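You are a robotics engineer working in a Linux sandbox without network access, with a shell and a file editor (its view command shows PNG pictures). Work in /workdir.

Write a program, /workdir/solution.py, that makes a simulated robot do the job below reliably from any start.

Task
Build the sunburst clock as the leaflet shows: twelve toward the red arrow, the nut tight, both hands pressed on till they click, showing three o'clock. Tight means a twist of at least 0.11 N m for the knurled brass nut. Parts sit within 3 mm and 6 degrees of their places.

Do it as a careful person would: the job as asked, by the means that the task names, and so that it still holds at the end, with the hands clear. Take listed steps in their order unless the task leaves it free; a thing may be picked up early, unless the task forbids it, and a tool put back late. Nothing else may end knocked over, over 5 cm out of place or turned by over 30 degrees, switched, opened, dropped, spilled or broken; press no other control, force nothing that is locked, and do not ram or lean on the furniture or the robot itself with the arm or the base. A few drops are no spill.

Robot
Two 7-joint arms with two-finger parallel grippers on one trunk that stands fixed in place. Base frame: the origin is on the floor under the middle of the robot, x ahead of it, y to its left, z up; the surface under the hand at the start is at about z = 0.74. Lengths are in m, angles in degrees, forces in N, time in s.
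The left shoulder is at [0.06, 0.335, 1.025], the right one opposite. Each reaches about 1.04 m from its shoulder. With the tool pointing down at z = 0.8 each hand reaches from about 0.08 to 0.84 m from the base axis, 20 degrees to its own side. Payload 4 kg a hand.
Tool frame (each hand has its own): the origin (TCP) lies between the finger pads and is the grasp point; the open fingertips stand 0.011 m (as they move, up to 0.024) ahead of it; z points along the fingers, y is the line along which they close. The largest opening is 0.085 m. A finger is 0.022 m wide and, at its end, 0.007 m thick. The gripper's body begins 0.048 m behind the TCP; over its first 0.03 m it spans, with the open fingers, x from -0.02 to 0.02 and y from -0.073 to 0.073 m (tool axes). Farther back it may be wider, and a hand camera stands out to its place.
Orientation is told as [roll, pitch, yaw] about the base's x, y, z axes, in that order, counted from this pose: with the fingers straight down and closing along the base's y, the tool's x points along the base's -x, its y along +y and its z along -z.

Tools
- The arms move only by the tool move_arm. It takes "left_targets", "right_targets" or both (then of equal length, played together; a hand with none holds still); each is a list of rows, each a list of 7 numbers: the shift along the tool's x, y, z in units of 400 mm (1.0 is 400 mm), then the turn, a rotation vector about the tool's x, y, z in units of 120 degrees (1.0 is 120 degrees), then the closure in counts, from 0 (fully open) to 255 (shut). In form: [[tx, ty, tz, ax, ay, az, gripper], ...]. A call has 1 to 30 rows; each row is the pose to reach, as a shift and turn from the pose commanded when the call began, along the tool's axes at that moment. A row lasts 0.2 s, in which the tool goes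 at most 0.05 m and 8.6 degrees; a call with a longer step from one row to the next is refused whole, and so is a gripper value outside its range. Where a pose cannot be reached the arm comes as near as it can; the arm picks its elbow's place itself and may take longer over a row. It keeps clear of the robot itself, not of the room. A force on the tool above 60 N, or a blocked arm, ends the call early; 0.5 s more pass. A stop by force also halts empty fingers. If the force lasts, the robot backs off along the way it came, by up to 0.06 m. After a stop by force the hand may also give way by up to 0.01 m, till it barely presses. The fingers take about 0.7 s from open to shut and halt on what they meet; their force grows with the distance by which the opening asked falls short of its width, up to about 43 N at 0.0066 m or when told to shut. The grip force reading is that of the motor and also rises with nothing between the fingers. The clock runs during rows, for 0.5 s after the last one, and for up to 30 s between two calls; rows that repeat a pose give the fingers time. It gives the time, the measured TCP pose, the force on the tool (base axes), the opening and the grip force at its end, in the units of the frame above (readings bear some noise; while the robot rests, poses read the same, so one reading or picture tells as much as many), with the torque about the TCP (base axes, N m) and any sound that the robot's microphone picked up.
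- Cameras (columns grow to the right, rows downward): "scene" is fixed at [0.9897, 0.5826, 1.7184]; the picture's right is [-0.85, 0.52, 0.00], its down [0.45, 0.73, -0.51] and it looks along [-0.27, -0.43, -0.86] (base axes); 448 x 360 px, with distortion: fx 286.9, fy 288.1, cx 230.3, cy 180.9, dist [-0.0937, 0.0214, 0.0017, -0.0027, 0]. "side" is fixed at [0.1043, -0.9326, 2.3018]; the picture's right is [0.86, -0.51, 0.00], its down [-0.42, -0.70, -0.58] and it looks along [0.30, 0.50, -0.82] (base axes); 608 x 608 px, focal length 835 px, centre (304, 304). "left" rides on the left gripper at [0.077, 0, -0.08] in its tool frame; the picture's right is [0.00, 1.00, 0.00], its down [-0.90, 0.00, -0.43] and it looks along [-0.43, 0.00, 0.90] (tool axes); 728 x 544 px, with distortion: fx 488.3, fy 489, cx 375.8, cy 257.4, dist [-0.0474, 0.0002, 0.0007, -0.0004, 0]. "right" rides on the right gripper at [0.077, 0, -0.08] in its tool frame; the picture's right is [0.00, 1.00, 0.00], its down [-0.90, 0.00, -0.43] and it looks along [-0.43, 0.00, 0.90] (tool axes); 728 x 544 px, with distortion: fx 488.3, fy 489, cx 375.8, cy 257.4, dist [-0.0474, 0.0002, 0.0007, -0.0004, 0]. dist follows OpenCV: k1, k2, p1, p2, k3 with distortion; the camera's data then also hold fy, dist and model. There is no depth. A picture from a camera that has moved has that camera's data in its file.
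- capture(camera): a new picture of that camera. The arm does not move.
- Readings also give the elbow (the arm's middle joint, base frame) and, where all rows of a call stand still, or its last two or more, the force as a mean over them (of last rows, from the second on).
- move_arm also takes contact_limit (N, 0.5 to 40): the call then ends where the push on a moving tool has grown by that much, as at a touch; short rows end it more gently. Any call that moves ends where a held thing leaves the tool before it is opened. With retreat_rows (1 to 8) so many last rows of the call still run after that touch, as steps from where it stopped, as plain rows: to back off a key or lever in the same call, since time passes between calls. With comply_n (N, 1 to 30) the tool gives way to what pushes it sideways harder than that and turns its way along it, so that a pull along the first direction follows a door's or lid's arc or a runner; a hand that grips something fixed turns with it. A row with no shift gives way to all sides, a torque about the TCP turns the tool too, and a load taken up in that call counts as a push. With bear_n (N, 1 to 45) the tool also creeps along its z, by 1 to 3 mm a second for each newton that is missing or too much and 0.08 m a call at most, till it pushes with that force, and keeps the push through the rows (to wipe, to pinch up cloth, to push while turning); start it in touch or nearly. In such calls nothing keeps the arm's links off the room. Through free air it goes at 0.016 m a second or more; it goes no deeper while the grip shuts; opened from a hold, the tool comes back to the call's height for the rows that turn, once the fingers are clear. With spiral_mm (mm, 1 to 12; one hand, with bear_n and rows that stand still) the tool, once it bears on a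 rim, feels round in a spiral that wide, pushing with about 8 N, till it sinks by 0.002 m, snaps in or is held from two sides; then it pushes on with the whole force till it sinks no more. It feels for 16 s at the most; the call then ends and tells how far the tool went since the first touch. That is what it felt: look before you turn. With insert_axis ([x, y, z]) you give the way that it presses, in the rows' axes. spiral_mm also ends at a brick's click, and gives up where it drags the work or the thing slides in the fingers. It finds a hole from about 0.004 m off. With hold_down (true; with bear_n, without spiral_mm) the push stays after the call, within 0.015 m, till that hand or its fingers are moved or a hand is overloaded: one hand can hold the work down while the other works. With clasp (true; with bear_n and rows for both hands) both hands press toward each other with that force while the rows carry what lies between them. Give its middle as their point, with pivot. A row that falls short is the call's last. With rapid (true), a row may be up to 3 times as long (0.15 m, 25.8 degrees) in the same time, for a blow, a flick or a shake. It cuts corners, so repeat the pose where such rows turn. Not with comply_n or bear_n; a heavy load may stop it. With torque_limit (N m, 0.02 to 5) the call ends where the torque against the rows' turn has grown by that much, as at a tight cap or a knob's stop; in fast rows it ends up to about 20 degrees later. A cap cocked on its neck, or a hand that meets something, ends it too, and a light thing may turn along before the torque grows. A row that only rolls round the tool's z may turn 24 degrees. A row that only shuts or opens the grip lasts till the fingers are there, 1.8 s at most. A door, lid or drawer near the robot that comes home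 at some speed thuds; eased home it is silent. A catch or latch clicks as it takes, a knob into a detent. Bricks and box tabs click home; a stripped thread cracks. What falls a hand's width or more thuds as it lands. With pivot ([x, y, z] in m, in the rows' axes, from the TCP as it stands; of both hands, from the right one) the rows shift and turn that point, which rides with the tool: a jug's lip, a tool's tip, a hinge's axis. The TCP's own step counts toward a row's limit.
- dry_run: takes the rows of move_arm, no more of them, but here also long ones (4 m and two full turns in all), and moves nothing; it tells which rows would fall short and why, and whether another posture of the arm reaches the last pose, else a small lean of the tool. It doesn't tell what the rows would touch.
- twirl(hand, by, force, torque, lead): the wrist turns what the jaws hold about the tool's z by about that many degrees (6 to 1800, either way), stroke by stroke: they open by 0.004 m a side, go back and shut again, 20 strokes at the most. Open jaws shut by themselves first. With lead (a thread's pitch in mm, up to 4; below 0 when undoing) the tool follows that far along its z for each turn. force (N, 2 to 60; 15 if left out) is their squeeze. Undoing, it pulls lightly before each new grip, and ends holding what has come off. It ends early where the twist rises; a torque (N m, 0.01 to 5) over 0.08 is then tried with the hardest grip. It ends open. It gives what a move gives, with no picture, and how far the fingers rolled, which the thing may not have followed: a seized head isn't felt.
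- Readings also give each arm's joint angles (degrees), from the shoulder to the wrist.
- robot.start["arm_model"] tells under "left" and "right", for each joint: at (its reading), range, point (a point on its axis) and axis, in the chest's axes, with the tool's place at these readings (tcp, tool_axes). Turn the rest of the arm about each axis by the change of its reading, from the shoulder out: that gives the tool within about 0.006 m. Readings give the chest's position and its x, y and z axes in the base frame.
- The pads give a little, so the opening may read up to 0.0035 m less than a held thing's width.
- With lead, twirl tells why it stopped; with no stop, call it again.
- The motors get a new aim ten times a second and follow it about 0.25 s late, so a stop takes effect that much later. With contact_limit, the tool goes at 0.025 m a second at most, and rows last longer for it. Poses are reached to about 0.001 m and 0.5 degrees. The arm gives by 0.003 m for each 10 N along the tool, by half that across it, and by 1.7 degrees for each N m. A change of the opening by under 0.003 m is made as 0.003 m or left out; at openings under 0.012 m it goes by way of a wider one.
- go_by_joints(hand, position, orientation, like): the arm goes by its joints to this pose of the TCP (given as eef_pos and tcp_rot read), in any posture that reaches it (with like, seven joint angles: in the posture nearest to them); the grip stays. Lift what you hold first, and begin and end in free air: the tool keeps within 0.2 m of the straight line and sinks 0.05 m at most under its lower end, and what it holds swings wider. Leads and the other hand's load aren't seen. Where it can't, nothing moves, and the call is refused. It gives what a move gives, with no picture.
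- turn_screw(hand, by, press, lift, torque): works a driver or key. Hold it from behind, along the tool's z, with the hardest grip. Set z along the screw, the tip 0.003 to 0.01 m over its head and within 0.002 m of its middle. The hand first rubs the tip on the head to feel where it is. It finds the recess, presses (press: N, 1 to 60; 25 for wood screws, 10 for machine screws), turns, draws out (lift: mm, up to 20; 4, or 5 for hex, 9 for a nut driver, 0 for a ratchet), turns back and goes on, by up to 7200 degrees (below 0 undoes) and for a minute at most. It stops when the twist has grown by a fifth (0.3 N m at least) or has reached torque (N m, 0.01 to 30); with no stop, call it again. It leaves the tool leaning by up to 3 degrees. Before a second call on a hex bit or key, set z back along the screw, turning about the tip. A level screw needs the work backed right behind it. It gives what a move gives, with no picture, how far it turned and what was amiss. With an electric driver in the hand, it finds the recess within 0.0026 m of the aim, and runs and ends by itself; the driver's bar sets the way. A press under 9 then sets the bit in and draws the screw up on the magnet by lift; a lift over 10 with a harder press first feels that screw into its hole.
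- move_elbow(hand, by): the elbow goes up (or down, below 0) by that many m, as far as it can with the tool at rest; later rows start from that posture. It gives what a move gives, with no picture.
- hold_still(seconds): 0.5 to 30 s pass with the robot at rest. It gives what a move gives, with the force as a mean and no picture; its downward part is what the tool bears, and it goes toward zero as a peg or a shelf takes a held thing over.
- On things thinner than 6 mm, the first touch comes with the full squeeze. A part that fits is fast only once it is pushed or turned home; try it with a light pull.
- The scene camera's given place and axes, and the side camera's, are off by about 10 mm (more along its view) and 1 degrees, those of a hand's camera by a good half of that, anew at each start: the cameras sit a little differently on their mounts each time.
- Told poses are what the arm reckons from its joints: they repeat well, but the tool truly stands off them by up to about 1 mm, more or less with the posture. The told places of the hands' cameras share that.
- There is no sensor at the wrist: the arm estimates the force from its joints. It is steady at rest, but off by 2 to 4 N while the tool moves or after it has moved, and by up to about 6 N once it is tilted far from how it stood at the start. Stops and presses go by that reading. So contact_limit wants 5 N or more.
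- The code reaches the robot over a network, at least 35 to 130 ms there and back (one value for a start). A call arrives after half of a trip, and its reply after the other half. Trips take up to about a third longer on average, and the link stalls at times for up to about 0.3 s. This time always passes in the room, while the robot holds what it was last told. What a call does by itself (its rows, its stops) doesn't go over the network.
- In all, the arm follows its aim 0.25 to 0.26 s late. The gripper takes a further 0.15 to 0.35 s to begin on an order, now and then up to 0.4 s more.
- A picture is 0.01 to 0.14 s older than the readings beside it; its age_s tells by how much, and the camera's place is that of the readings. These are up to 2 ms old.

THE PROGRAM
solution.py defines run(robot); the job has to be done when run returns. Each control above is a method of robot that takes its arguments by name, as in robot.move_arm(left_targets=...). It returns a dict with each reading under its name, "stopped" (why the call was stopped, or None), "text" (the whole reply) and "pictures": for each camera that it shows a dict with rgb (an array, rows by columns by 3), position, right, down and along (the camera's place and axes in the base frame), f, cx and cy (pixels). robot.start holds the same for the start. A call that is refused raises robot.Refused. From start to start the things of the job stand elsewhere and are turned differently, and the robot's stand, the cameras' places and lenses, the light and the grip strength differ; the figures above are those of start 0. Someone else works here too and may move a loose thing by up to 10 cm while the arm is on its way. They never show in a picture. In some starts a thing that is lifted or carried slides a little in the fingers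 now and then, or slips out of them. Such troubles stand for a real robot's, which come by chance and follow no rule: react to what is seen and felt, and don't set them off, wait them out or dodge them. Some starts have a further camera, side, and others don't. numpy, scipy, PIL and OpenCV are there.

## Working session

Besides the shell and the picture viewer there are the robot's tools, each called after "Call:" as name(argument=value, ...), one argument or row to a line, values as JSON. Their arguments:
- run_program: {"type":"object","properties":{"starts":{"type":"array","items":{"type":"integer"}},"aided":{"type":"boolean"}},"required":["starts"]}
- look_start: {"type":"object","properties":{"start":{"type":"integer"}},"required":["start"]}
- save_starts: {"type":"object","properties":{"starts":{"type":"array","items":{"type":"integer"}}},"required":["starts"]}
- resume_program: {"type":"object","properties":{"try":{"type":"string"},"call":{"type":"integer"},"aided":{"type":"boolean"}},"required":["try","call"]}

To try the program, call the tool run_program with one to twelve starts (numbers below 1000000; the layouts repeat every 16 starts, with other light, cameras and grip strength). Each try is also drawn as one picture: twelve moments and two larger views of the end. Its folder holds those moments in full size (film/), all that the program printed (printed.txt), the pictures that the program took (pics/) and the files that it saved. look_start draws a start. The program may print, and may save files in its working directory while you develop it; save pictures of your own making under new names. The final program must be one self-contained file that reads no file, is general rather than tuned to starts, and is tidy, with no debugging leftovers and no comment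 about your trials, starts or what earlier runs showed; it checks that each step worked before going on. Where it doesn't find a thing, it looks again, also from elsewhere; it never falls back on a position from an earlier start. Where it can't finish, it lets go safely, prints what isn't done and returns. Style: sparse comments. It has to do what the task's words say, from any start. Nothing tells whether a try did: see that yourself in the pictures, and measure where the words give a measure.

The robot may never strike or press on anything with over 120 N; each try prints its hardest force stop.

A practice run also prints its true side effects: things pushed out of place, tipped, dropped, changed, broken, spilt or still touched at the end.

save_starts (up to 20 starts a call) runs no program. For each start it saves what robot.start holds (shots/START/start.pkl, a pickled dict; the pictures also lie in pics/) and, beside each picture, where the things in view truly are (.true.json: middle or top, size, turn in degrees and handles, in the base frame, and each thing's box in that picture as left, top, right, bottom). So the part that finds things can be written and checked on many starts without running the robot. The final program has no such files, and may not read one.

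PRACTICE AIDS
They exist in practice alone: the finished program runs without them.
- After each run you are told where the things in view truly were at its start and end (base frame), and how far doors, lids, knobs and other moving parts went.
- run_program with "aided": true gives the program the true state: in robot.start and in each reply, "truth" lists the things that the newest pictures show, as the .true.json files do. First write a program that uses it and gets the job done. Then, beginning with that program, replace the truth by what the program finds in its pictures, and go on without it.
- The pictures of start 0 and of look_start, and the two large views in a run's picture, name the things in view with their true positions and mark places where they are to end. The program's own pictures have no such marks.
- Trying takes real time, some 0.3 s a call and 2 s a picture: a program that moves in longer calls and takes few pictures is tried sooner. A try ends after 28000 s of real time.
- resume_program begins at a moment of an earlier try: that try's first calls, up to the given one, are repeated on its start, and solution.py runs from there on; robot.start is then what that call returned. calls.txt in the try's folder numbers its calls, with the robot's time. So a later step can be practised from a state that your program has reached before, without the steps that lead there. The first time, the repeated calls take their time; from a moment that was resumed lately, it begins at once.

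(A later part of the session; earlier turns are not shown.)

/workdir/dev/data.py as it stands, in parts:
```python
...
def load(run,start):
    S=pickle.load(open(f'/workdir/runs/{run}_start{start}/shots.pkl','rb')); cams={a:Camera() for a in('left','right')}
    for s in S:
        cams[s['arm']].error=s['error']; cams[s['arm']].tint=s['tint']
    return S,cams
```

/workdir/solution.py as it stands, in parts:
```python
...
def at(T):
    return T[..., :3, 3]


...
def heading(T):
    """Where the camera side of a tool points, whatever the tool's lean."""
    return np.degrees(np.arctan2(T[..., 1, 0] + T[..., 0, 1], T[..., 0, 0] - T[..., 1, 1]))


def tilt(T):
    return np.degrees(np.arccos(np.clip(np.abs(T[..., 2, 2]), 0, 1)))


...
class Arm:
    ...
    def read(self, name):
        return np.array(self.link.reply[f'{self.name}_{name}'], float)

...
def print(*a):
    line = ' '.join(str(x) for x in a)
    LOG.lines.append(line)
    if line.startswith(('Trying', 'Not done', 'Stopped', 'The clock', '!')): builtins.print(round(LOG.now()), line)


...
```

```bash
cd /workdir; sed -n 1,420p src/e_job.py
```

```text
# ---------------------------------------------------------------- handling

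OVERVIEWS = (728, (420, 130), 480, 0), (610, (470, 260, 50), 380, -25), (830, (470, 260, 50), 400, 25)  # x, ys, distance, yaw
HUB_VIEWS = (300, 0, 25), (185, -140, 0), (260, -70, 10), (185, 0, 25), (260, 70, 10), (185, 140, 0)   # distance, turn, pitch


class Moved(Exception):
    """A part lies elsewhere than was planned for."""


class Plan:
    def __init__(self, cost=np.inf, thing=None, arm=None, grasp=None, opening=None, goal=None):
        self.cost, self.thing, self.arm, self.grasp, self.opening, self.goal = cost, thing, arm, grasp, opening, goal


class Worker(Bench):
    """Looks at things, takes them up and sets them down."""

    def __init__(self, robot):
        super().__init__()
        self.link = Link(robot)
        self.arms = [Arm(self.link, 'left'), Arm(self.link, 'right')]
        self.seen_by = None

    def use(self, arm):
        for other in self.arms:
            if other is not arm and not other.parked:
                self.travel(other, other.rest_pose)
                other.raise_elbow()
                other.parked = True

    def travel(self, arm, goal, settle=0):
        """Up, across and down; a held part stays low, an empty hand clears everything."""
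        start = arm.tool
        points = hand_points(arm.opening)
        level = self.table + 125
        if arm.held:
            points = np.vstack([points, place(arm.hold, arm.held.points())])
            level = min(start[2, 3], goal[2, 3])
        relief = self.relief(arm.held, ground=self.backdrop())
        for _ in range(30):
            up, over = [arm.reachable(raised(T, level - T[2, 3])) if T[2, 3] < level else T for T in (start, goal)]
            if relief.clearance(np.array([up, *arm.path(up, over, 8)]), points, 10).min() > 7:
                break
            level += 6
        if up is not start:
            arm.go(up, step=25)
        if over is not goal:
            arm.go(over)
        arm.go(goal, settle=settle)

    def look_at(self, arm, target, distance, yaw, pitch=25):
        self.use(arm)
        self.travel(arm, arm.aim(CAMERA + distance * SIGHT, target, yaw, pitch), settle=3)
        arm.grip(OPEN)
        return arm.look()

    def tour(self, stops):
        """The views from those of the stops that can be reached."""
        views = []
        for stop in stops:
            with suppress(Trouble):
                views.append(self.look_at(*stop))
        return views

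    def overview(self, x, ys, distance, yaw):
        return self.tour((arm, (x, y * arm.side, self.table), distance, yaw * arm.side) for arm in self.arms for y in ys)

    def prepare(self):
        """Finds the hub, sets the cameras right by it, and finds the parts."""
        views = []
        for places in OVERVIEWS:
            views += self.overview(*places)
            hubs = [found for view in views for found in view.search('hub', self.table + HUB_HEIGHT)]
            if hubs:
                break
        else:
            raise Trouble('the hub was not found')
        self.hub = Thing('hub', max(hubs, key=lambda found: found[0])[1])
        middle = at(self.hub.T)
        close = self.tour((arm, middle, distance, bearing(middle - arm.shoulder) + turn, pitch)
                          for arm in self.arms[::-1] for distance, turn, pitch in HUB_VIEWS)
        if len(close) < 9:
            raise Trouble('the hub could not be seen from enough sides')
        self.hub.T = calibrate(close, self.hub.T)
        self.table = self.hub.T[2, 3] - HUB_HEIGHT
        self.survey(views)

    def survey(self, views=()):
        for k, places in enumerate(OVERVIEWS):
            if k or not views:
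                views = [*views, *self.overview(*places)]
            self.take_stock(views)
            if not any(map(self.lacking, KIT)):
                break

    def inspect(self, arm=None):
        arm = arm or self.seen_by or self.arms[0]
        self.seen_by = None
        outward = bearing(at(self.hub.T) - arm.shoulder)
        missing = self.check_clock(self.look_at(arm, at(self.hub.T), 330, outward))
        if missing:
            missing &= self.check_clock(self.look_at(arm, at(self.hub.T), 330, outward + 40 * arm.side))
        for key in missing:
            del self.fitted[key]
        self.fast -= missing
        self.seen_by = arm

    def choose(self, thing, goals, extra, approach, relief=None, best=None):
        """The easiest way to take the thing to one of the goals, coming from the approach's side."""
        best = best or Plan()
        relief = relief or self.relief(thing)
        G, base = GRASPS[thing.kind]
        width = WIDTH[thing.kind]
        picks, puts = thing.T @ G, goals[:, None] @ G
        holding = hand_points(width, width + 9)
        for arm in self.arms:
            cost = base + arm.strain(raised(picks, 20)) + extra[:, None]
            cost = cost + np.maximum(arm.strain(puts), arm.strain(moved(puts, approach)))
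            used = cost.min(0) < best.cost
            room = np.zeros((2, len(G)))
            for k, (gap, fine) in enumerate(((18, 0), (9, 2))):
                room[k, used] = fine + relief.crowding(picks[used], hand_points(width, width + gap))
            cost += room.min(0)
            order = np.argsort(cost, None)
            for first in range(0, len(order), 150):
                i, j = np.unravel_index(order[first:first + 150], cost.shape)
                if not cost[i[0], j[0]] < best.cost:
                    break
                total = cost[i, j] + np.maximum(*[relief.crowding(moved(puts[i, j], share * np.array(approach)), holding)
                                                  for share in (0, 0.8)])
                k = total.argmin()
                if total[k] < best.cost:
                    best = Plan(total[k], thing, arm, G[j[k]], width + (18, 9)[room[:, j[k]].argmin()], goals[i[k]])
        return best

    def free_places(self, thing):
        """Poses for a thing on the bare table outside the sunburst, with a cost for far or cramped ones."""
        free = np.uint8(self.bare & (self.relief(thing).z < self.table + 0.5))
        cv2.circle(free, [int(v) for v in (at(self.hub.T)[:2] - Relief.CORNER)[::-1]], 165, 0, -1)
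        room = cv2.distanceTransform(free, cv2.DIST_L2, 5)[::15, ::15]
        size = norm(thing.points()[:, :2], axis=1).max()
        spots = np.argwhere(room > size + 8) * 15 + Relief.CORNER
        if not len(spots):
            raise Trouble('there is no room to set a part down')
        shifts = spots - at(thing.T)[:2]
        remote = np.min([norm(spots - arm.shoulder[:2], axis=1) for arm in self.arms], 0)
        cost = norm(shifts, axis=1) / 20 + np.maximum(size + 40 - room[room > size + 8], 0) / 3 + np.maximum(remote - 700, 0) / 8
        order = np.argsort(cost)[:120:2]
        poses = pose(*shifts[order].T) @ thing.T
        poses[:, 2, 3] = self.table + 6.7 * (thing.kind in HALF)
        return poses, cost[order]

    def reach_for(self, plan):
        """Brings the open fingers round a part; a loose one gets a last look first."""
        thing, arm = plan.thing, plan.arm
        self.use(arm)
        arm.raise_elbow()
        planned = thing.T @ plan.grasp
        self.travel(arm, arm.reachable(raised(planned, 75)), settle=3)
        if thing in self.loose:
            arm.grip(max(plan.opening, 50))
            if not (self.find_again(arm.look(), thing, 25)
                    or self.find_again(self.look_at(arm, at(thing.T), 280, heading(planned)), thing, 115)):
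                raise Trouble(f'a part is not where it was ({NAMES[thing.kind]})')
        T = thing.T @ plan.grasp
        if norm(at(T) - at(planned)) > 6 or abs(wrap(heading(T) - heading(planned))) > 12:
            raise Moved()
        arm.grip(plan.opening)
        self.lower(arm, T)
        return T

    def lower(self, arm, T):
        if norm((at(arm.tool) - at(T))[:2]) > 10:
            self.travel(arm, arm.reachable(raised(T, 75)))
        arm.go(arm.reachable(raised(T, 28), 5))
        for height in (8, 0):
            arm.move(raised(T, height), step=5, contact_limit=8)
            if arm.tool[2, 3] > T[2, 3] + height + 2.5:
                raise Trouble('the fingers met something on the way down')

    def take(self, plan):
        thing, arm = plan.thing, plan.arm
        T = self.reach_for(plan)
        arm.grip(0)
        if abs(arm.opening - WIDTH[thing.kind]) > 2.5:
            raise Trouble(f'the grip missed ({NAMES[thing.kind]})')
        arm.held = thing
        arm.hold = moved(inv(plan.grasp), at(inv(arm.tool) @ T) * (1, 0, 1))
        if thing in self.loose:
            self.loose.remove(thing)

    def carry(self, arm, goal):
        """Takes the held part to a pose in free air, and sees how it lies in the fingers there."""
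        self.travel(arm, arm.reachable(goal @ inv(arm.hold), 5), settle=3)
        if arm.held.kind != 'bezel':  # the ring centres itself between the pads
            hold = self.find_held(arm.look(), arm.held.kind, arm.hold)
            if hold is None:
                raise Trouble(f'a part slid in the fingers ({NAMES[arm.held.kind]})')
            arm.hold = hold

    def let_go(self, arm):
        thing, arm.held = arm.held, None
        thing.T = arm.tool @ arm.hold
        arm.grip(WIDTH[thing.kind] + 9)
        arm.rise(30)
        return thing

    def put_aside(self, thing):
        poses, cost = self.free_places(thing)
        if thing.kind in HANDS:  # pointing the right way, a hand is easier to put on
            turn = wrap(yaw_of(self.home(thing.kind)) - yaw_of(thing.T))
            poses = np.concatenate([poses @ pose(yaw=share * turn) for share in (1, 0.5, 0)])
            cost = np.r_[cost, cost + 10, cost + 20]
        plan = self.choose(thing, poses, cost, (0, 0, 15))
        if not plan.arm:
            raise Trouble(f'a part is out of reach ({NAMES[thing.kind]})')
        self.take(plan)
        self.carry(plan.arm, raised(plan.goal, 12))
        plan.arm.move(raised(plan.goal, -1.5) @ inv(plan.arm.hold), step=4, contact_limit=6)
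        self.loose.append(self.let_go(plan.arm))

    def shove(self, arm, lane, start, end, height):
        """Runs the shut fingertips along the x of a pose, at that height over the table."""
        way = [(start, 0, 90), (start, 0, height), (end, 0, height), (start, 0, height + 15), (start, 0, 90)]
        over, low, pushed, *back = [arm.aim(np.array([0, 0, tip_z(0)]), point, yaw_of(lane))
                                    for point in place(lane, np.subtract(way, (0, 0, lane[2, 3] - self.table)))]
        self.travel(arm, over)
        arm.grip(0)
        for T in (low, pushed):
            arm.move(T, step=5, contact_limit=12)
        for T in back:
            arm.go(T, step=15)

    def put_away(self, arm):
        """Lays the held part on a free place, however it may hang in the fingers."""
        thing = arm.held
        poses, cost = self.free_places(thing)
        T = arm.reachable(poses[np.argmin(cost + arm.strain(poses @ inv(arm.hold)))] @ inv(arm.hold))
        slant = np.array([0, 0, 60]) + 50 * thing.T[:3, 0] * (thing.kind in HALF)  # so that a drooping cap needn't slide
        arm.rise(max(self.table + 140 - arm.tool[2, 3], 5))
        arm.go(arm.reachable(moved(T, slant + (0, 0, self.table + 80 - T[2, 3]))))
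        arm.go(arm.reachable(moved(T, slant)))
        for _ in range(2):
            arm.move(T, step=5, contact_limit=7)
        self.let_go(arm)

    def free_hands(self):
        for arm in self.arms:
            if arm.held and arm.held not in self.fitted.values():
                with suppress(Trouble):
                    self.put_away(arm)
            if arm.held or arm.tool[2, 3] < self.table + 90:
                arm.held = None
                arm.grip(min(arm.opening + 9, OPEN))
                arm.rise(45)


# ---------------------------------------------------------------- the job

TORQUE = 0.15  # N m; the margin over 0.11 covers the error of the arm's reading
PIN_GAP = 7.5  # between the fingertips that press a hand
STANDOFF = 6   # of a ray from its hole, as it comes down
LANE = 179     # from the shaft to the leaflet's foot, for a long ray to get by


class Job(Worker):
    """Each step does one piece of work per call, and tells when nothing is left for it to do."""

    def __init__(self, robot):
        super().__init__(robot)
        self.pushed = []  # a ray that still seems to stand out after a push hangs differently in its hole

    def make_room(self):
        rays = [Thing(kind, self.home(hole)) for hole, kind in RAY_FOR.items() if hole not in self.fitted]
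        for thing in self.loose:
            if thing.kind in SEAT and rays:
                outline = place(thing.T, thing.points()) * (1, 1, 0)
                under = Relief(rays, 0).clearance(np.eye(4), outline, 14) < 0
                if under or self.plan_part(thing).cost < 30 < self.plan_part(thing, rays).cost:
                    self.put_aside(thing)
                    return False
        return True

    def clear_lane(self):
        """Where the leaflet stands in the far ray's way, it is eased back a little and the hub yields the rest."""
        lane = max((self.hub.T @ pose(yaw=hole) for hole in HOLES['long']), key=lambda T: T[0, 0])
        arm = min(self.arms, key=lambda arm: norm(at(lane) - arm.shoulder))

        def measure():
            self.note_bare(self.look_at(arm, at(lane @ pose(110, 0, -HUB_HEIGHT)), 300, yaw_of(lane)))
            return self.bare_length(lane)

        if self.bare_length(lane) < LANE and 100 < (gap := measure()) < LANE:
            self.shove(arm, lane, max(gap - 15, 98), min(gap + 42, LANE) + 3, 12)
            if gap + 20 < (gap := measure()) < LANE - 2:
                self.shove(arm, lane, 100, 84 - (LANE - gap), 24)
            self.inspect(arm)

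    def add_rays(self, kind):
        for hole in HOLES[kind]:
            if hole in self.fitted and (hole not in self.fast or self.misfit(hole)[0, 3] > 1 + 2 * self.pushed.count(hole)):
                self.push_home(hole)
                return False
        plans = {hole: self.plan_ray(kind, hole) for hole in HOLES[kind] if hole not in self.fitted}
        possible = [hole for hole in plans if plans[hole].arm]
        if possible:
            hole = max(possible, key=lambda hole: plans[hole].cost)
            self.insert(plans[hole], hole)
        elif plans and not self.lying(kind):
            raise Trouble(f'a part was not found ({NAMES[kind]})')
        elif plans and self.make_room():
            self.put_aside(min(self.lying(kind), key=lambda ray: norm(at(ray.T) - at(self.hub.T))))
        return not plans

    def plan_ray(self, kind, hole):
        home = self.home(hole)
        roll, short = grid(range(-45, 46, 5), (0, 6, 11))
        out = home[:3, 0] * (HOLE_DEPTH + STANDOFF)
        best = Plan()
        for ray in sorted(self.lying(kind), key=lambda t: norm(at(t.T) - at(home))):
            way = np.array([home, moved(home, out)])
            if self.relief(ray, self.hub).clearance(way, ray.points(), 2).min() > 0.5:
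                # Rays that the sunburst will stand over go first.
                delay = min(norm(place(ray.T, ray.points()) - at(self.hub.T), axis=1).min(), 230) / 12
                best = self.choose(ray, home @ pose(short, roll=roll), delay + np.minimum(short, 1) * 5 + short / 2, out, best=best)
        return best

    def insert(self, plan, hole):
        arm = plan.arm
        in_hole = inv(self.home(hole)) @ plan.goal
        if self.seen_by is not arm:
            self.inspect(arm)
        self.take(plan)
        goal = self.home(hole) @ in_hole
        depth = HOLE_DEPTH - in_hole[0, 3]

        def tool_at(deep):
            return goal @ pose(depth - deep) @ inv(arm.hold)

        def push(deep):
            arm.move(tool_at(deep), step=3, settle=2)
            return arm.read('contact_force') @ goal[:3, 0]

        self.carry(arm, raised(goal @ pose(depth + STANDOFF), 14))
        arm.move(tool_at(-STANDOFF), step=5, contact_limit=8)
        if norm(at(arm.tool) - at(tool_at(-STANDOFF))) > 3:
            raise Trouble('a ray met something in front of its hole')
        free = push(-1)
        if all(push(deep) - free > 3.5 for deep in (7, 13)):
            arm.move(tool_at(-STANDOFF), step=5)
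            raise Trouble('a ray missed its hole')
        self.fitted[hole] = arm.held
        arm.move(tool_at(depth + 3), step=4, settle=1)
        if depth > HOLE_DEPTH - 1:
            self.fast.add(hole)
        self.let_go(arm)
        self.inspect(arm)
        self.expect(hole)

    def expect(self, key):
        if key not in self.fitted:
            raise Trouble(f'a part did not stay in its place ({NAMES[RAY_FOR.get(key, key)]})')

    def push_home(self, hole):
        out = max(self.misfit(hole)[0, 3] + 1.5, 0)
        inward = -self.home(hole)[:3, 0]
        ray = Thing(RAY_FOR[hole], self.home(hole) @ pose(out))
        plan = self.choose(ray, self.home(hole)[None], np.zeros(1), (0, 0, 0), self.relief(self.fitted[hole]))
        if not plan.arm:
            raise Trouble('a ray cannot be pushed home')
        self.fitted[hole] = ray
        self.take(plan)
        plan.arm.move(moved(plan.arm.tool, (out + 3.5) * inward), step=3, settle=1)
        self.fast.add(hole)
        self.pushed.append(hole)
        self.let_go(plan.arm)
        self.inspect(plan.arm)

    def plan_part(self, thing, more=()):
        turns = np.zeros(1) if thing.kind in HANDS else np.arange(-180, 180, 15)  # a hand may snap fast at once
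        extra = np.minimum(np.abs(turns), 1) * 2 + np.abs(turns) / 90 if thing.kind in POINTS_TO else 0 * turns
        relief = self.relief(thing, more=more)
        above = 20 if thing.kind == 'bezel' else PIN_TOP + 4 - LOOSE[thing.kind]
        return self.choose(thing, self.home(thing.kind) @ pose(yaw=turns), extra, (0, 0, above), relief)

    def put_on(self, kind):
        if not self.lying(kind):
            raise Trouble(f'a part was not found ({NAMES[kind]})')
        thing = self.lying(kind)[0]
        plan = self.plan_part(thing)
        if plan.cost > 40:
            self.put_aside(thing)
            return
        arm = plan.arm
        turn = inv(self.home(kind)) @ plan.goal
        if self.seen_by is not arm:
            self.inspect(arm)
        self.take(plan)
        self.seat(arm, self.home(kind) @ turn)

    def seat(self, arm, goal):
        kind = arm.held.kind
        above = 12 if kind == 'bezel' else PIN_TOP + 3 - LOOSE[kind]
        self.carry(arm, raised(goal, above + 8))
        T = goal @ inv(arm.hold)
        arm.move(raised(T, above), step=5)
        for _ in range(4):
            arm.move(raised(T, -1.5), step=4, contact_limit=5)
            if self.clicked(kind) or arm.tool[2, 3] < T[2, 3] + 2:
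                break
            arm.bear(9, 3, spiral_mm=4)
            T = moved(T, (at(arm.tool) - at(T)) * (1, 1, 0))
        else:
            raise Trouble(f'a part did not go on ({NAMES[kind]})')
        self.fitted[kind] = arm.held
        self.let_go(arm)
        self.inspect(arm)
```

```bash
cd /workdir; sed -n 421,900p src/e_job.py
```

```text
        self.expect(kind)

    def turn(self, kind):
        """Grips a part on the shaft and turns it toward its place, as far as one grip allows."""
        thing, error = self.fitted[kind], -yaw_of(self.misfit(kind))
        shares = np.array([1, 1 / 2, 1 / 3, 1 / 4] if abs(error) > 30 else [1])
        thing.T = self.home(kind) @ pose(yaw=-error)
        plan = self.choose(thing, thing.T @ pose(yaw=error * shares), 3 / shares, (0, 0, 0))
        if not plan.arm:
            raise Trouble(f'a part cannot be turned ({NAMES[kind]})')
        arm = plan.arm
        self.take(plan)
        twist = wrap(heading(arm.tool) - bearing(arm.to_wrist(arm.tool)))
        by = wrap(twist + yaw_of(plan.goal) - yaw_of(thing.T)) - twist
        parts = int(abs(by) / 200) + 1
        for _ in range(parts):
            steps = arm.arc(at(thing.T), by / parts, int(abs(by) / parts / 8) + 1)
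            arm.play(steps + steps[-1:])
        self.let_go(arm)
        self.clicked(kind)
        self.inspect(arm)

    def add_dial(self):
        if 'dial' not in self.fitted:
            self.put_on('dial')
        elif abs(yaw_of(self.misfit('dial'))) > 2 and 'nut' not in self.fitted:
            self.turn('dial')
        else:
            return True

    def add_bezel(self):
        if 'bezel' not in self.fitted:
            self.put_on('bezel')
        elif norm(at(self.misfit('bezel'))) > 2.5:
            bezel = self.fitted['bezel']
            plan = self.plan_part(bezel)
            if not plan.arm:
                raise Trouble('the bezel cannot be set right')
            self.take(plan)
            del self.fitted['bezel']
            self.seat(plan.arm, plan.goal)
        else:
            return True

    def add_nut(self):
        if 'nut' not in self.fitted:
            self.put_on('nut')
        elif 'nut' not in self.fast:
            self.screw()
        else:
            return True

    def plan_strokes(self, nut):
        """The most upright grip from which an arm can turn the nut, and how far a stroke goes."""
        for pitch, stroke in [(0, 276)] + [(p, s) for p in (3, 5, 8, 12, 16, 20, 25) for s in (96, 72)]:
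            for arm in sorted(self.arms, key=lambda arm: norm(at(nut.T) - arm.shoulder)):
                turns = bearing(at(nut.T) - arm.shoulder) - yaw_of(nut.T) + np.array([0.5, 0, -0.5]) * stroke
                G = raised(boss_grasp('nut', turns, pitch), SEAT['nut'] - LOOSE['nut'])
                if np.isfinite(arm.strain(nut.T @ G)).all():
                    return Plan(0, nut, arm, G[0], 38, nut.T), stroke
        raise Trouble('the nut is out of reach')

    def screw(self):
        """Runs the nut down with a light grip, which slips at the seat, then tightens it with a hard one."""
        nut = self.fitted['nut'] = Thing('nut', self.home('nut'))
        plan, stroke = self.plan_strokes(nut)
        arm = plan.arm
        if self.seen_by is not arm:
            self.inspect(arm)
        self.reach_for(plan)
        arm.grip(0)
        if abs(arm.opening - WIDTH['nut']) > 2.5:
            del self.fitted['nut']
            raise Trouble('the nut is not on the shaft')
        light, free = counts(WIDTH['nut'] - 4), counts(WIDTH['nut'] + 9)
        for turns in (6.3, 1.5, 1.5, 1.5):
            for _ in range(int(np.ceil(turns * 360 / stroke))):
                steps = arm.arc(at(nut.T), -stroke, 12, stroke / 360)
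                if arm.play([STILL, *steps, steps[-1], steps[-1], *steps[-2::-1], STILL], [light] * 14 + [free] * 13):
                    raise Trouble('the nut could not be turned')
            self.tighten(arm, nut, 0.4)  # the fingers slip before this
            if self.tighten(arm, nut, TORQUE) and self.tighten(arm, nut, TORQUE):
                self.fast.add('nut')
                nut.T = self.home('nut')
                break
        arm.rise(30)
        self.inspect(arm)

    def tighten(self, arm, nut, torque):
        start = arm.tool
        arm.grip(0)
        stopped = arm.play(arm.arc(at(nut.T), -30, 10), torque_limit=torque)
        arm.grip(WIDTH['nut'] + 9)
        arm.go(start)
        return bool(stopped)

    def clicked(self, kind):
        """Tells whether a hand is fast, going by the last sound that it made."""
        if self.link.sound and kind in HANDS:
            (self.fast.add if self.link.sound == 'snap' else self.fast.discard)(kind)
        self.link.sound = None
        return kind in self.fast

    def add_hand(self, kind):
        if kind not in self.fitted:
            self.put_on(kind)
        elif kind == 'red' and 'black' in self.fitted:
            return True
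        elif abs(yaw_of(self.misfit(kind))) > (5 if kind in self.fast else 2.5):
            self.turn(kind)
        elif not self.clicked(kind):
            self.press(kind)
        else:
            return True

    def press(self, kind):
        """Presses a hand home with the fingertips, one on each side of the pin."""
        turn, pitch = grid(range(0, 360, 15), (0, 3, 6, 9, 12, 16, 20, 25))
        G = fingers_at(8, turn, pitch, PIN_GAP, 9 * (pitch > 0))
        costs = np.array([arm.strain(self.home(kind) @ G) + pitch / 2 + 2 * (arm is not self.seen_by) for arm in self.arms])
        if np.isinf(costs.min()):
            raise Trouble('the shaft is out of reach')
        i, j = np.unravel_index(costs.argmin(), costs.shape)
        arm = self.arms[i]
        if self.seen_by is not arm:
            self.inspect(arm)
        T = self.home(kind) @ G[j]
        self.travel(arm, arm.reachable(raised(T, 40)))
        arm.grip(PIN_GAP)
        self.lower(arm, raised(T, 2))
        for force in (26, 38):
            arm.bear(force, 10)
            if self.clicked(kind):
                break
        arm.move(raised(arm.tool, 8), step=3)
        arm.rise(25)
        self.inspect(arm)
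        if kind not in self.fast:
            raise Trouble(f'a hand did not click ({NAMES[kind]})')

    def work(self, step, *arguments):
        failures, upset = 0, False
        for _ in range(20):
            try:
                if upset:
                    self.free_hands()
                    self.inspect()
                    self.survey()
                    upset = False
                if step(*arguments):
                    return
            except Moved:
                pass
            except Trouble as trouble:
                failures, upset = failures + 1, True
                if failures > 4:
                    raise
                print('Trying again:', trouble)
        raise Trouble('a step made no headway')

    def build(self):
        self.prepare()
        self.work(self.make_room)
        with suppress(Trouble):
            self.clear_lane()
        self.free_hands()
        steps = [(self.add_rays, 'long'), (self.add_rays, 'short'), (self.add_dial,), (self.add_bezel,),
                 (self.add_nut,), (self.add_hand, 'red'), (self.add_hand, 'black')]
        for step in steps * 2:  # the second round mends what the first has disturbed
            self.work(*step)

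    def undone(self):
        faults = []
        for key in [*RAY_FOR, *SEAT]:
            name = NAMES[RAY_FOR.get(key, key)]
            if key not in self.fitted:
                faults.append(f'{name}: not in place')
            elif key not in self.fast and key not in ('dial', 'bezel'):
                faults.append(f'{name}: not home')
            elif key in POINTS_TO and abs(yaw_of(self.misfit(key))) > 6:
                faults.append(f'{name}: turned wrong')
        return list(dict.fromkeys(faults))


def run(robot):
    job = Job(robot)
    try:
        job.build()
    except Trouble as trouble:
        print('Stopped:', trouble)
    with suppress(Trouble):
        job.free_hands()
    with suppress(Trouble):
        job.use(None)
    faults = job.undone()
    print('Not done: ' + '; '.join(faults) if faults else 'The clock is built.')
```

```bash
cd /workdir; cat dev/log.py dev/data.py dev/plantest.py tmp/ed1.py; ls runs | tail -30; ls dev
```

```text
import pickle, traceback, builtins


class Log:
    def __init__(self):
        self.lines, self.shots, self.job, self.stack = [], [], None, []

    def now(self):
        if not self.job: return 0
        return self.job.link.reply['time_s']

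    def attach(self, robot):
        log = self
        init = Worker.__init__
        def made(job, robot):
            init(job, robot); log.job = job
        Worker.__init__ = made
        vinit = View.__init__
        def seen(v, picture, camera, tool, opening):
            vinit(v, picture, camera, tool, opening)
            j = log.job; arm = [a for a in j.arms if a.camera is camera][0]
            pic = dict(picture); pic['rgb'] = cv2.imencode('.png', np.asarray(pic['rgb']))[1]
            log.shots.append(dict(tag=log.stack[-1] if log.stack else '', arm=arm.name, pic=pic, tool=tool, opening=opening, truth=None, time=log.now(),
                                  held=arm.held and (arm.held.kind, arm.hold.copy()), world=log.world(), error=camera.error.copy(), tint=camera.tint))
            log.lines.append('      shot %d %s' % (len(log.shots) - 1, log.shots[-1]['tag']))
        View.__init__ = seen
        call = Link.call
        log.calls = 0
        def called(link, name, **a):
            r = call(link, name, **a)
            extra = [l for l in r['text'].split('\n') if 'heard' in l or 'spiral' in l or 'first touch' in l]
            if r['stopped'] or extra: log.lines.append('      %.0f %s %s' % (log.now(), str(r['stopped'])[:110], extra))
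            return r
        Link.call = called
        go = Arm.go
        def went(arm, goal, **o):
            try: go(arm, goal, **o)
            except Trouble as t:
                miss = inv(arm.tool) @ goal
                print('! go', arm.name, at(goal).round(), round(heading(goal)), round(tilt(goal)), 'miss', at(miss).round(1), rotvec(miss).round(1), arm.read('joint angles').round())
                log.lines.append(arm.link.reply['text'][-500:])
                raise
        Arm.go = went
        move = Arm.move
        log.forces = []
        def moving(arm, goal, **o):
            before = arm.tool
            r = move(arm, goal, **o)
            if log.stack[-1:] == ['insert'] and arm.held and o.get('settle'):
                T = arm.tool @ arm.hold
                log.forces.append('%.1f(%.1f)' % (arm.read('contact_force') @ T[:3, 0], (at(arm.tool) - at(goal)) @ T[:3, 0]))
            if log.stack[-1:] == ['shove']: print('     shove', at(arm.tool).round(), round(tilt(arm.tool)), arm.read('contact_force').round(1))
            return r
        Arm.move = moving
        for name in ('overview', 'prepare', 'inspect', 'reach_for', 'carry', 'insert', 'seat', 'turn', 'screw', 'push_home', 'put_aside', 'put_away', 'press', 'tighten', 'take_stock', 'find_again', 'shove', 'bare_length'):
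            self.trace(name)

    def world(self):
        j = self.job
        return j.hub and dict(hub=j.hub.T.copy(), loose=[(t.kind, t.T) for t in j.loose], fitted={k: (t.kind, t.T) for k, t in j.fitted.items()}, fast=set(j.fast), table=j.table)

    def trace(self, name):
        f = getattr(Job, name); log = self
        def g(job, *a, **k):
            p = a[0] if a else None
            if name == 'reach_for':
                T = p.thing.T @ p.grasp
                print('%4.0f take %s %s c%.0f %s %.0f/%.0f' % (log.now(), p.thing.kind, p.arm.name[0], p.cost, at(p.thing.T).round().astype(int), tilt(T), tilt(p.goal @ p.grasp)))
            elif name in ('insert', 'turn', 'screw', 'push_home', 'put_aside', 'put_away', 'press'):
                print('%4.0f' % log.now(), name, *[x for x in a if isinstance(x, (str, int))])
            if name == 'carry': hold = p.hold
            if name == 'find_again': before = a[1].T
            if name == 'tighten': h0 = heading(p.tool); grip = Arm.grip; marks = []; p.grip = lambda o: (marks.append((round(float(wrap(heading(p.tool) - h0))), float(p.read('grasp_force')), float(p.read('moment')[2]))), grip(p, o))
            log.stack.append(name)
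            try: r = f(job, *a, **k)
            finally: log.stack.pop()
            if name == 'bare_length': print('     lane', r)
            if name == 'insert': print('     forces', *log.forces); log.forces.clear()
            if name == 'carry': print('     held', (at(p.hold) - at(hold)).round(1), round(float(tilt(inv(hold) @ p.hold)), 1))
            if name == 'tighten': del p.grip; print('     tighten', a[2], marks[0][2], marks[-1], r)
            if name == 'find_again': print('     again', r, (at(a[1].T) - at(before)).round(1), round(float(wrap(yaw_of(a[1].T) - yaw_of(before))), 1))
            if name == 'prepare': print('     cams', *[x.camera.error.round(1) for x in job.arms], 'hub', at(job.hub.T).round(1))
            if name == 'take_stock': print('     stock', *['%s%s' % (t.kind, at(t.T).round().astype(int)) for t in job.loose], 'lacking', [k for k in KIT if job.lacking(k)])
            if name == 'inspect':
                print('     hub', at(job.hub.T)[:2].round(1), '%.1f' % yaw_of(job.hub.T),
                      *['%s:%.1f' % (key, job.misfit(key)[0, 3] if key in RAY_FOR else norm(at(job.misfit(key))[:2]) if key in ('bezel', 'nut') else yaw_of(job.misfit(key))) for key in job.fitted])
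            return r
        setattr(Job, name, g)

    def dump(self):
        import resource; self.lines.append('peak MB %d' % (resource.getrusage(resource.RUSAGE_SELF).ru_maxrss // 1024))
        open('log.txt', 'w').write('\n'.join(self.lines) + '\n')
        pickle.dump(self.shots, open('shots.pkl', 'wb'))


LOG = Log()


def print(*a):
    line = ' '.join(str(x) for x in a)
    LOG.lines.append(line)
    if line.startswith(('Trying', 'Not done', 'Stopped', 'The clock', '!')): builtins.print(round(LOG.now()), line)


_run = run


def run(robot):
    LOG.attach(robot)
    try:
        (globals().get('experiment') or _run)(robot)
    except Exception:
        print('! crash', traceback.format_exc()[-900:])
    finally:
        LOG.dump()
import sys,pickle,glob,time,os
for f in ('src/a_geom.py','src/b_view.py','src/d_bench.py'): exec(open('/workdir/'+f).read())
def from_truth(t):
    n=t['name']; c=np.array(t['centre'])*1000; a=t['yaw']+90
    if 'hub' in n: return Thing('hub',pose(*c,a))
    if 'rest' in n: return Thing('long rest' if t['size'][1]>0.08 else 'short rest',pose(c[0],c[1],c[2]-9,a))
    if 'ray' in n: return Thing(n.split()[0],pose(c[0],c[1],757.5 if abs(c[2]-758)<1 else c[2],a))
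    if 'dial' in n: return Thing('dial',pose(c[0],c[1],t['foot_top_z'][0]*1000,a))
    if 'bezel' in n: return Thing('bezel',pose(c[0],c[1],c[2]-6,a))
    if 'nut' in n: return Thing('nut',pose(c[0],c[1],c[2]-4,a))
    if 'red' in n: return Thing('red',pose(c[0],c[1],c[2]-4,a-90)@pose(-13.7))
    if 'black' in n: return Thing('black',pose(c[0],c[1],c[2]-4,a)@pose(-21.7))
RUNS={int(p.split('start')[1]):p for p in sorted(glob.glob('/workdir/runs/020_start*')+glob.glob('/workdir/runs/022_start*'))}
def shots(run):
    return pickle.load(open((RUNS[run] if isinstance(run,int) else run)+'/shots.pkl','rb'))
def pic_of(s):
    p=dict(s['pic']); p['rgb']=cv2.imdecode(p['rgb'],1); return p
def view_of(s,cams=None):
    return View(pic_of(s),cams[s['arm']] if cams else Camera(),s['tool'],s['opening'])
def cams_of(r,S,calibrated=True):
    cams={a:Camera() for a in ('left','right')}
    for s in S[:4]: view_of(s,cams)
    if calibrated:
        for a in cams: cams[a].error=MOUNTS[r,a]
    return cams
def things_of(s): return [t for t in map(from_truth,s['truth'] or []) if t]
def bgr(a): return np.clip(a,0,255).astype(np.uint8)[:,:,::-1].copy()
def mont(ims,cols,path,scale=1):
    h=max(i.shape[0] for i in ims); w=max(i.shape[1] for i in ims)
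    rows=(len(ims)+cols-1)//cols
    M=np.zeros((rows*h,cols*w,3),np.uint8)
    for k,i in enumerate(ims):
        if i.ndim==2: i=np.dstack([i]*3)
        M[k//cols*h:k//cols*h+i.shape[0],k%cols*w:k%cols*w+i.shape[1]]=i
    if scale!=1: M=cv2.resize(M,None,fx=scale,fy=scale,interpolation=cv2.INTER_AREA if scale<1 else cv2.INTER_CUBIC)
    cv2.imwrite(path,M)
def overlay(v,things,grip=False,sc=1,col=(0,255,0),im=None):
    if im is None: im=cv2.resize(bgr(v.rgb),None,fx=sc,fy=sc,interpolation=cv2.INTER_CUBIC)
    def hull(P,col):
        uv=(v.pixel(P)+0.5)*sc-0.5
        if np.abs(uv).max()>1e4: return
        cv2.polylines(im,[(cv2.convexHull(np.ascontiguousarray(uv,np.float32))*16).astype(np.int32)],True,col,1,cv2.LINE_AA,4)
    for t in things:
        for c,P in SHAPES[t.kind]: hull(place(t.T,P),col)
    if grip:
        for P in gripper(v.opening): hull(place(v.tool,P),(0,255,255))
    return im
MOUNTS=pickle.load(open('/workdir/dev/mounts.pkl','rb')) if os.path.exists('/workdir/dev/mounts.pkl') else {}
def start_view(i,a):
    import json
    st=pickle.load(open(f'/workdir/shots/{i}/start.pkl','rb')); r,p,y=st[a+'_tcp_rot']
    tool=pose(*1000*np.array(st[a+'_eef_pos']),y,0,p)@pose(roll=r)@pose(yaw=180)@DOWN
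    t=json.load(open(f'/workdir/shots/{i}/pics/000_{a}.true.json')); t=t if isinstance(t,list) else t['things']
    return View(st['pictures'][a],Camera(),tool,85.2),[x for x in map(from_truth,t) if x]

def err(kind,T,true):
    dy=wrap(yaw_of(T)-yaw_of(true))
    if 'rest' in kind: dy=wrap(2*dy)/2
    if kind in('nut','bezel'): dy=0
    return np.r_[at(T)-at(true),dy]
def bench_of(s):
    b=Bench(); w=s['world']; b.table=w['table']; b.hub=Thing('hub',w['hub'].copy()); b.loose=[Thing(k,T.copy()) for k,T in w['loose']]
    b.fitted={key:Thing(k,T.copy()) for key,(k,T) in w['fitted'].items()}; b.fast=set(w['fast']); return b
def table(R,names='dx dy dz dyaw'):
    for k in R:
        a=np.array(R[k],float); e=a[:,:4]; d=norm(e[:,:2],axis=1); w=d.argmax()
        print('%-10s n%3d'%(k,len(a)),'mean',e.mean(0),'sd',e.std(0),'xy90/max',np.percentile(d,(90,100)),'at',a[w,4:].astype(int),'yawmax %.1f'%np.abs(e[:,3]).max(),a[np.abs(e[:,3]).argmax(),4:].astype(int))
import collections
np.set_printoptions(precision=2,suppress=True,linewidth=200)
def load(run,start):
    S=pickle.load(open(f'/workdir/runs/{run}_start{start}/shots.pkl','rb')); cams={a:Camera() for a in('left','right')}
    for s in S:
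        cams[s['arm']].error=s['error']; cams[s['arm']].tint=s['tint']
    return S,cams
import sys,pickle,json,glob,time
exec(open('/workdir/dev/data.py').read())
for f in ('src/c_arm.py','src/e_job.py'): exec(open('/workdir/'+f).read())
class Fake:
    def __init__(s,i): s.start=pickle.load(open(f'/workdir/shots/{i}/start.pkl','rb'))
def layout(i):
    things=[]
    for f in glob.glob(f'/workdir/shots/{i}/pics/*.true.json'):
        t=json.load(open(f)); t=t if isinstance(t,list) else t['things']
        for x in map(from_truth,t):
            if x and not any(o.kind==x.kind and norm(at(o.T)-at(x.T))<5 for o in things): things.append(x)
    return things
def desc(p): return '%s%.0f(%.0f/%.0f)'%(p.arm.name[0],p.cost,tilt(p.thing.T@p.grasp),tilt(p.goal@p.grasp)) if p.arm else 'NONE'
class Dry(Job):
    def put_aside(job,t):
        try: Job.put_aside(job,t)
        except StopIteration: pass
        p=job.p; job.out.append('aside %s %.0f/%.0f '%(t.kind,norm(at(p.goal)-at(t.T)),wrap(yaw_of(p.goal)-yaw_of(t.T)))+desc(p)); t.T=p.goal; job.loose.append(t)
    def carry(job,*a): raise StopIteration
    def clear_lane(job): pass
    def free_hands(job): pass
    def insert(job,p,h):
        job.out.append('%d:'%h+desc(p)+('s' if (inv(job.home(h))@p.goal)[0,3]>1 else '')+('b' if (p.grasp[0,0]<0) else '')+('n' if p.opening<22 else ''))
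        job.loose.remove(p.thing); job.fitted[h]=Thing(p.thing.kind,job.hub.T@hanging(h)); job.fast.add(h)
    def inspect(job,arm=None): pass
    def take(job,p): job.p=p; job.loose.remove(p.thing)
    def seat(job,arm,goal):
        p=job.p; kind=p.thing.kind
        job.out.append(kind+':'+desc(p)+('%+.0f'%wrap(yaw_of(p.goal)-yaw_of(job.home(kind))) if kind in POINTS_TO else ''))
        job.fast.add(kind); job.fitted[kind]=Thing(kind,job.home(kind))
    def prepare(job): pass
    def work(job,step,*a):
        for _ in range(20):
            if step(*a): return
        raise Trouble('loop')
def dry(i):
    job=Dry(Fake(i)); th=layout(i); job.out=[]
    hubs=[t for t in th if t.kind=='hub']
    job.hub=hubs[0] if hubs else Thing('hub',pose(*{11:(745,150),14:(695,-50)}[i],778))
    job.loose=[t for t in th if t.kind!='hub']
    job.bare[(175 if job.hub.T[0,3]<720 else 225):620, 250:1350] = True
    return job
if __name__=='__main__':
  for i in map(int,sys.argv[1:]):
    job=dry(i); t0=time.time()
    try: job.build()
    except Trouble as t: job.out.append('TROUBLE '+str(t))
    print(i,at(job.hub.T)[:2],' '.join(job.out),'%.0fs'%(time.time()-t0),flush=True)
import re
def sub(f,a,b,n=1):
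    s=open(f).read(); assert s.count(a)>=1,(f,a); assert n==0 or s.count(a)==n,(f,a,s.count(a)); open(f,'w').write(s.replace(a,b))
A,B,C,D,J=['/workdir/src/'+x for x in('a_geom.py','b_view.py','c_arm.py','d_bench.py','e_job.py')]
022_start6
022_start7
022_start9
025_start100
025_start101
025_start103
025_start104
025_start105
025_start107
025_start110
025_start111
025_start112
025_start114
025_start125
025_start129
026_start101
027_start111
028_start101
029_start101
030_start100
030_start101
030_start114
031_start107
031_start110
031_start117
031_start119
031_start125
031_start130
032_start125
033_start125
aided.py
b_view_old.py
ba.pkl
base.py
brown.py
build.sh
cal0.py
cal1.py
cls.py
data.py
det1.py
e_job_old.py
exp_common.py
kin.py
lib0.py
lib1.py
log.py
mont.py
mounts.pkl
mounts1.pkl
ov.py
plantest.py
stats.py
t_025.py
t_clock.py
t_held.py
t_pre.py
t_stock.py
vis0.py
```

```bash
cd /workdir; grep -v shot runs/031_start125/log.txt | tail -80 | cut -c1-220; sed -n 360,380p runs/031_start125/calls.txt | cut -c1-250
```

```text
     held [0.3 0.  0. ] 0.0
     hub [694.4  49.4] 0.7 0:-2.5 180:-2.8 -90:-1.5 90:-3.5 45:-1.8 -45:-2.3 -135:-1.4 135:-0.6
     forces 1.1(-0.1) 2.0(0.5) 4.0(0.7)
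     hub [696.6  50.3] 1.4 0:-2.0 180:-2.7 -90:-1.1 90:-3.5 45:-1.5 -45:-1.8 -135:-1.3 135:-0.6
 404 take dial l c3 [789 217 741] 6/6
     again True [ 0.3 -1.1  0. ] -0.3
     held [0.3 0.  0. ] 0.0
      426 stopped in row 11 (left hand): the force on the tool changed by as much as was asked; the commanded pose now l []
     hub [695.7  50.8] 1.2 0:-0.8 180:-4.0 -90:-1.5 90:-3.4 45:-0.5 -45:-1.1 -135:-2.4 135:-1.5 dial:1.1
     hub [693.6  50.1] 0.4 0:-1.4 180:-4.0 -90:-1.8 90:-3.6 45:-1.0 -45:-1.6 -135:-2.5 135:-1.6
 445 take bezel r c0 [ 786 -198  741] 0/0
     again True [ 0.7 -0.6  0. ] 0.0
     held [0. 0. 0.] 0.0
     hub [694.8  49.6] 3.5 0:-2.7 180:-2.9 90:-3.2 45:-1.6 -45:-2.7 -135:-2.1 135:-0.5 bezel:1.8
     hub [695.6  50.6] 1.2 0:-0.4 180:-4.0 90:-3.2 45:-0.2 -45:-0.9 -135:-2.4 135:-1.3 bezel:0.6 dial:1.0 -90:-1.4
 487 take nut l c0 [575 468 741] 0/0
     again True [-0.2  2.3  0. ] 0.0
     held [-0.6  0.   0. ] 0.0
     hub [695.3  50.6] 1.2 0:-0.5 180:-4.2 90:-3.4 45:-0.4 -45:-0.9 -135:-2.4 135:-1.7 bezel:0.7 dial:1.1 -90:-1.7 nut:0.3
 515 screw
 515 take nut l c0 [695  51 798] 0/0
     tighten 0.4 0.06 (-30, 37.5, 0.31) False
      636 stopped in row 2 (left hand): the torque grew by the amount asked; the commanded pose is now the measured one []
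     tighten 0.15 -0.04 (-1, 37.9, -0.07) True
      641 stopped in row 3 (left hand): the torque grew by the amount asked; the commanded pose is now the measured one []
     tighten 0.15 -0.06 (-2, 37.6, -0.07) True
     hub [695.   50.2] 0.6 0:-0.7 180:-4.0 90:-2.7 45:0.1 -45:-1.0 -135:-2.7 135:-1.3 bezel:1.1 dial:1.2 -90:-1.9 nut:0.0
     hub [692.7  49.1] -0.2 0:-1.2 180:-3.9 90:-2.9 45:-0.4 -45:-1.4 -135:-2.6 135:-1.4 bezel:1.0 dial:1.2 -90:-2.2 nut:0.0
 661 take red r c6 [ 661 -470  741] 9/9
     again True [1.1 0.  0. ] -0.1
     held [0.6 0.  0. ] 0.0
      683 stopped in row 3 (right hand): the force on the tool changed by as much as was asked; the commanded pose now l []
      693 stopped in row 3 (right hand): it sank and bears again, or is held from two sides; the commanded pose is now t ['the right tool went since the first touch: [-0.0015, -0.0039, 0.0032]', 'heard: snap']
Trying again: a part slipped from the fingers (short red hand)
      698 None ['heard: thud']
     hub [698.1  50.9] 25.3 0:1.0 90:2.4 45:2.9 -45:2.3 -135:4.6 135:4.3 bezel:1.7 dial:0.7 -90:5.1 nut:0.0 red:-0.2
     stock long rest[619 293 741] short rest[ 588 -141  741] black[ 789 -377  741] lacking ['long']
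     stock long rest[620 295 741] short rest[ 589 -146  741] long[570   2 748] black[ 789 -376  741] lacking []
 750 take black r c5 [ 789 -376  741] 9/9
     again True [ 1.2 -0.9  0. ] -0.0
     held [0. 0. 0.] 0.0
      781 stopped in row 3 (right hand): the force on the tool changed by as much as was asked; the commanded pose now l []
      792 stopped in row 3 (right hand): it sank and bears again, or is held from two sides; the commanded pose is now t ['the right tool went since the first touch: [-0.0033, -0.0002, -0.0067]']
      793 stopped in row 3 (right hand): the force on the tool changed by as much as was asked; the commanded pose now l []
      810 None ['the right tool went since the first touch: [-0.0019, -0.0058, -0.0029]']
      812 stopped in row 2 (right hand): the force on the tool changed by as much as was asked; the commanded pose now l []
      815 stopped in row 3 (right hand): it sank and bears again, or is held from two sides; the commanded pose is now t ['the right tool went since the first touch: [-0.0015, 0.0004, -0.0097]']
     hub [707.  75.] 27.1 0:1.7 90:3.8 45:3.9 -45:2.9 -135:3.7 135:4.7 bezel:1.2 dial:1.6 -90:4.1 nut:0.0 red:-1.0
Trying again: a part did not stay in its place (long black hand)
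     hub [707.4  74.8] 27.1 0:1.6 90:4.1 45:3.8 -45:3.0 -135:4.0 135:4.9 bezel:3.1 dial:1.5 -90:4.2 nut:0.0 red:-0.9
     stock long rest[619 293 741] short rest[ 588 -141  741] lacking ['long', 'black']
     stock long rest[621 294 741] short rest[ 589 -146  741] long[571   1 748] black[478 157 741] lacking []
     hub [709.2  75.5] 27.9 0:2.3 90:4.3 45:4.3 -45:3.6 -135:4.4 135:5.2 bezel:2.7 dial:1.7 -90:4.8 nut:0.0 red:-1.0
 901 take black l c3 [478 157 741] 0/0
     again False [0. 0. 0.] 0.0
     again False [0. 0. 0.] 0.0
Trying again: a part is not where it was (long black hand)
     hub [709.   75.4] 27.9 0:2.4 90:4.4 45:4.4 -45:3.8 -135:4.4 135:5.2 bezel:3.7 dial:1.5 -90:4.8 nut:0.0 red:-1.1
     stock long rest[619 293 741] short rest[ 588 -141  741] lacking ['long', 'black']
     stock long rest[621 294 741] short rest[ 589 -146  741] long[572   1 748] black[478 158 741] lacking []
 959 take black l c3 [478 158 741] 0/0
     again False [0. 0. 0.] 0.0
     again False [0. 0. 0.] 0.0
Trying again: a part is not where it was (long black hand)
     hub [709.1  75.5] 27.9 0:2.4 90:4.4 45:4.4 -45:3.8 -135:4.4 135:5.2 bezel:3.7 dial:1.5 -90:5.0 nut:0.0 red:-1.1
     stock long rest[619 293 741] short rest[ 588 -141  741] lacking ['long', 'black']
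     stock long rest[620 294 741] short rest[ 589 -146  741] long[572   1 748] black[480 162 741] lacking []
1036 take black l c3 [480 162 741] 0/0
     again False [0. 0. 0.] 0.0
     again False [0. 0. 0.] 0.0
Trying again: a part is not where it was (long black hand)
     hub [709.   75.7] 27.9 0:2.3 90:4.2 45:4.3 -45:3.7 -135:4.4 135:5.1 bezel:3.4 dial:1.5 -90:4.9 nut:0.0 red:-0.9
     stock long rest[619 293 741] short rest[ 588 -141  741] lacking ['long', 'black']
     stock long rest[621 294 741] short rest[ 589 -146  741] long[573   2 748] black[479 157 741] lacking []
1114 take black l c3 [479 157 741] 0/0
     again False [0. 0. 0.] 0.0
     again False [0. 0. 0.] 0.0
Stopped: a part is not where it was (long black hand)
Not done: long gold rays: not in place; long gold rays: not home; long black hand: not in place
peak MB 250
360 671.3 s move_arm
361 672.7 s move_arm
362 673.7 s move_arm
363 674.9 s move_arm
364 675.8 s move_arm
365 680.5 s move_arm
366 680.6 s capture
367 682.0 s move_arm
368 683.2 s move_arm
369 692.7 s move_arm
370 693.8 s move_arm
371 696.0 s move_arm
372 697.7 s move_arm
373 697.8 s capture
374 700.7 s move_arm
375 700.8 s capture
376 705.6 s move_arm
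377 708.5 s move_arm
378 708.6 s capture
379 711.2 s move_arm
380 711.3 s capture
```

```bash
cd /workdir; ls runs/033_start125 runs/033_start125/pics; cat runs/033_start125/printed.txt | head -40; ls tmp/*.py | tail -20; cat runs/033_start125/calls.txt | tail -5
```

```text
runs/033_start125:
calls.txt
film
film.png
log.txt
pics
printed.txt
shots.pkl
solution.py

runs/033_start125/pics:
419_right.json
419_right.png
421_right.json
421_right.png
423_right.json
423_right.png
693 ! start [689.9  45.2 835. ] 3.6 [ 1.4  4.3 -1.8] 33.0 stopped in row 3 (right hand): it sank and bears again, or is held from two sides; the commanded pose is now the measured one
694 ! open [690.4  43.7 834.6] 13.2 [-0.1  3.1 -2.6] 0.4 None
696 ! risen [691.2  44.  880.2] 12.7 [-1.   0.5 -3. ] 0.1 None
tmp/creep.py
tmp/e1.py
tmp/e2.py
tmp/e3.py
tmp/e4.py
tmp/e5.py
tmp/ed1.py
tmp/end.py
tmp/h1.py
tmp/p1.py
tmp/p2.py
tmp/p3.py
tmp/p4.py
tmp/p5.py
tmp/p6.py
tmp/p7.py
tmp/peek.py
tmp/x1.py
tmp/x2.py
tmp/x3.py
370 692.8 s capture
371 694.0 s move_arm
372 694.3 s capture
373 695.5 s move_arm
374 695.6 s capture
```

```bash
cd /workdir; tail -30 solution.py; python3 - <<'E'
exec(open('/workdir/dev/data.py').read())
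S,cams=load('031',125)
for i,s in enumerate(S):
    if 655<s['time']<715: print(i,s['tag'],s['arm'],s['time'],at(s['tool']),heading(s['tool']),tilt(s['tool']),s['opening'])
E
```

```text
LOG = Log()


def print(*a):
    line = ' '.join(str(x) for x in a)
    LOG.lines.append(line)
    if line.startswith(('Trying', 'Not done', 'Stopped', 'The clock', '!')): builtins.print(round(LOG.now()), line)


_run = run


def run(robot):
    LOG.attach(robot)
    try:
        (globals().get('experiment') or _run)(robot)
    except Exception:
        print('! crash', traceback.format_exc()[-900:])
    finally:
        LOG.dump()


def experiment(robot):
    job = Job(robot); arm = job.arms[1]; arm.closure = 255
    def say(w): print('!', w, at(arm.tool).round(1), arm.opening, arm.read('contact_force'), arm.read('grasp_force'), job.link.reply['stopped']); robot.capture(camera='right')
    say('start')
    arm.grip(arm.opening + 9); say('open')
    arm.rise(45); say('risen')
59 inspect right 660.7 [ 663.5   31.8 1004.8] 31.300000000000004 24.9 85.2
60 reach_for right 668.7 [ 662.6 -473.7  843.6] 125.39195418900935 9.200538783634821 50.4
61 carry right 680.5 [692.8  48.7 858.1] -0.2000000000000016 9.100000000000012 14.9
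62 inspect right 697.7 [ 662.1   30.8 1005.4] 31.099999999999987 24.9 85.2
63 inspect right 700.7 [ 662.5   56.  1004.1] -8.522352653680402 25.200185449988016 85.2
64 overview left 708.5 [ 692.4  420.5 1116.3] 0.22216947161536266 25.000187142830036 84.8
65 overview left 711.2 [ 691.2  129.4 1116.9] -1.4033418597069752e-14 24.99999999999999 84.8
```

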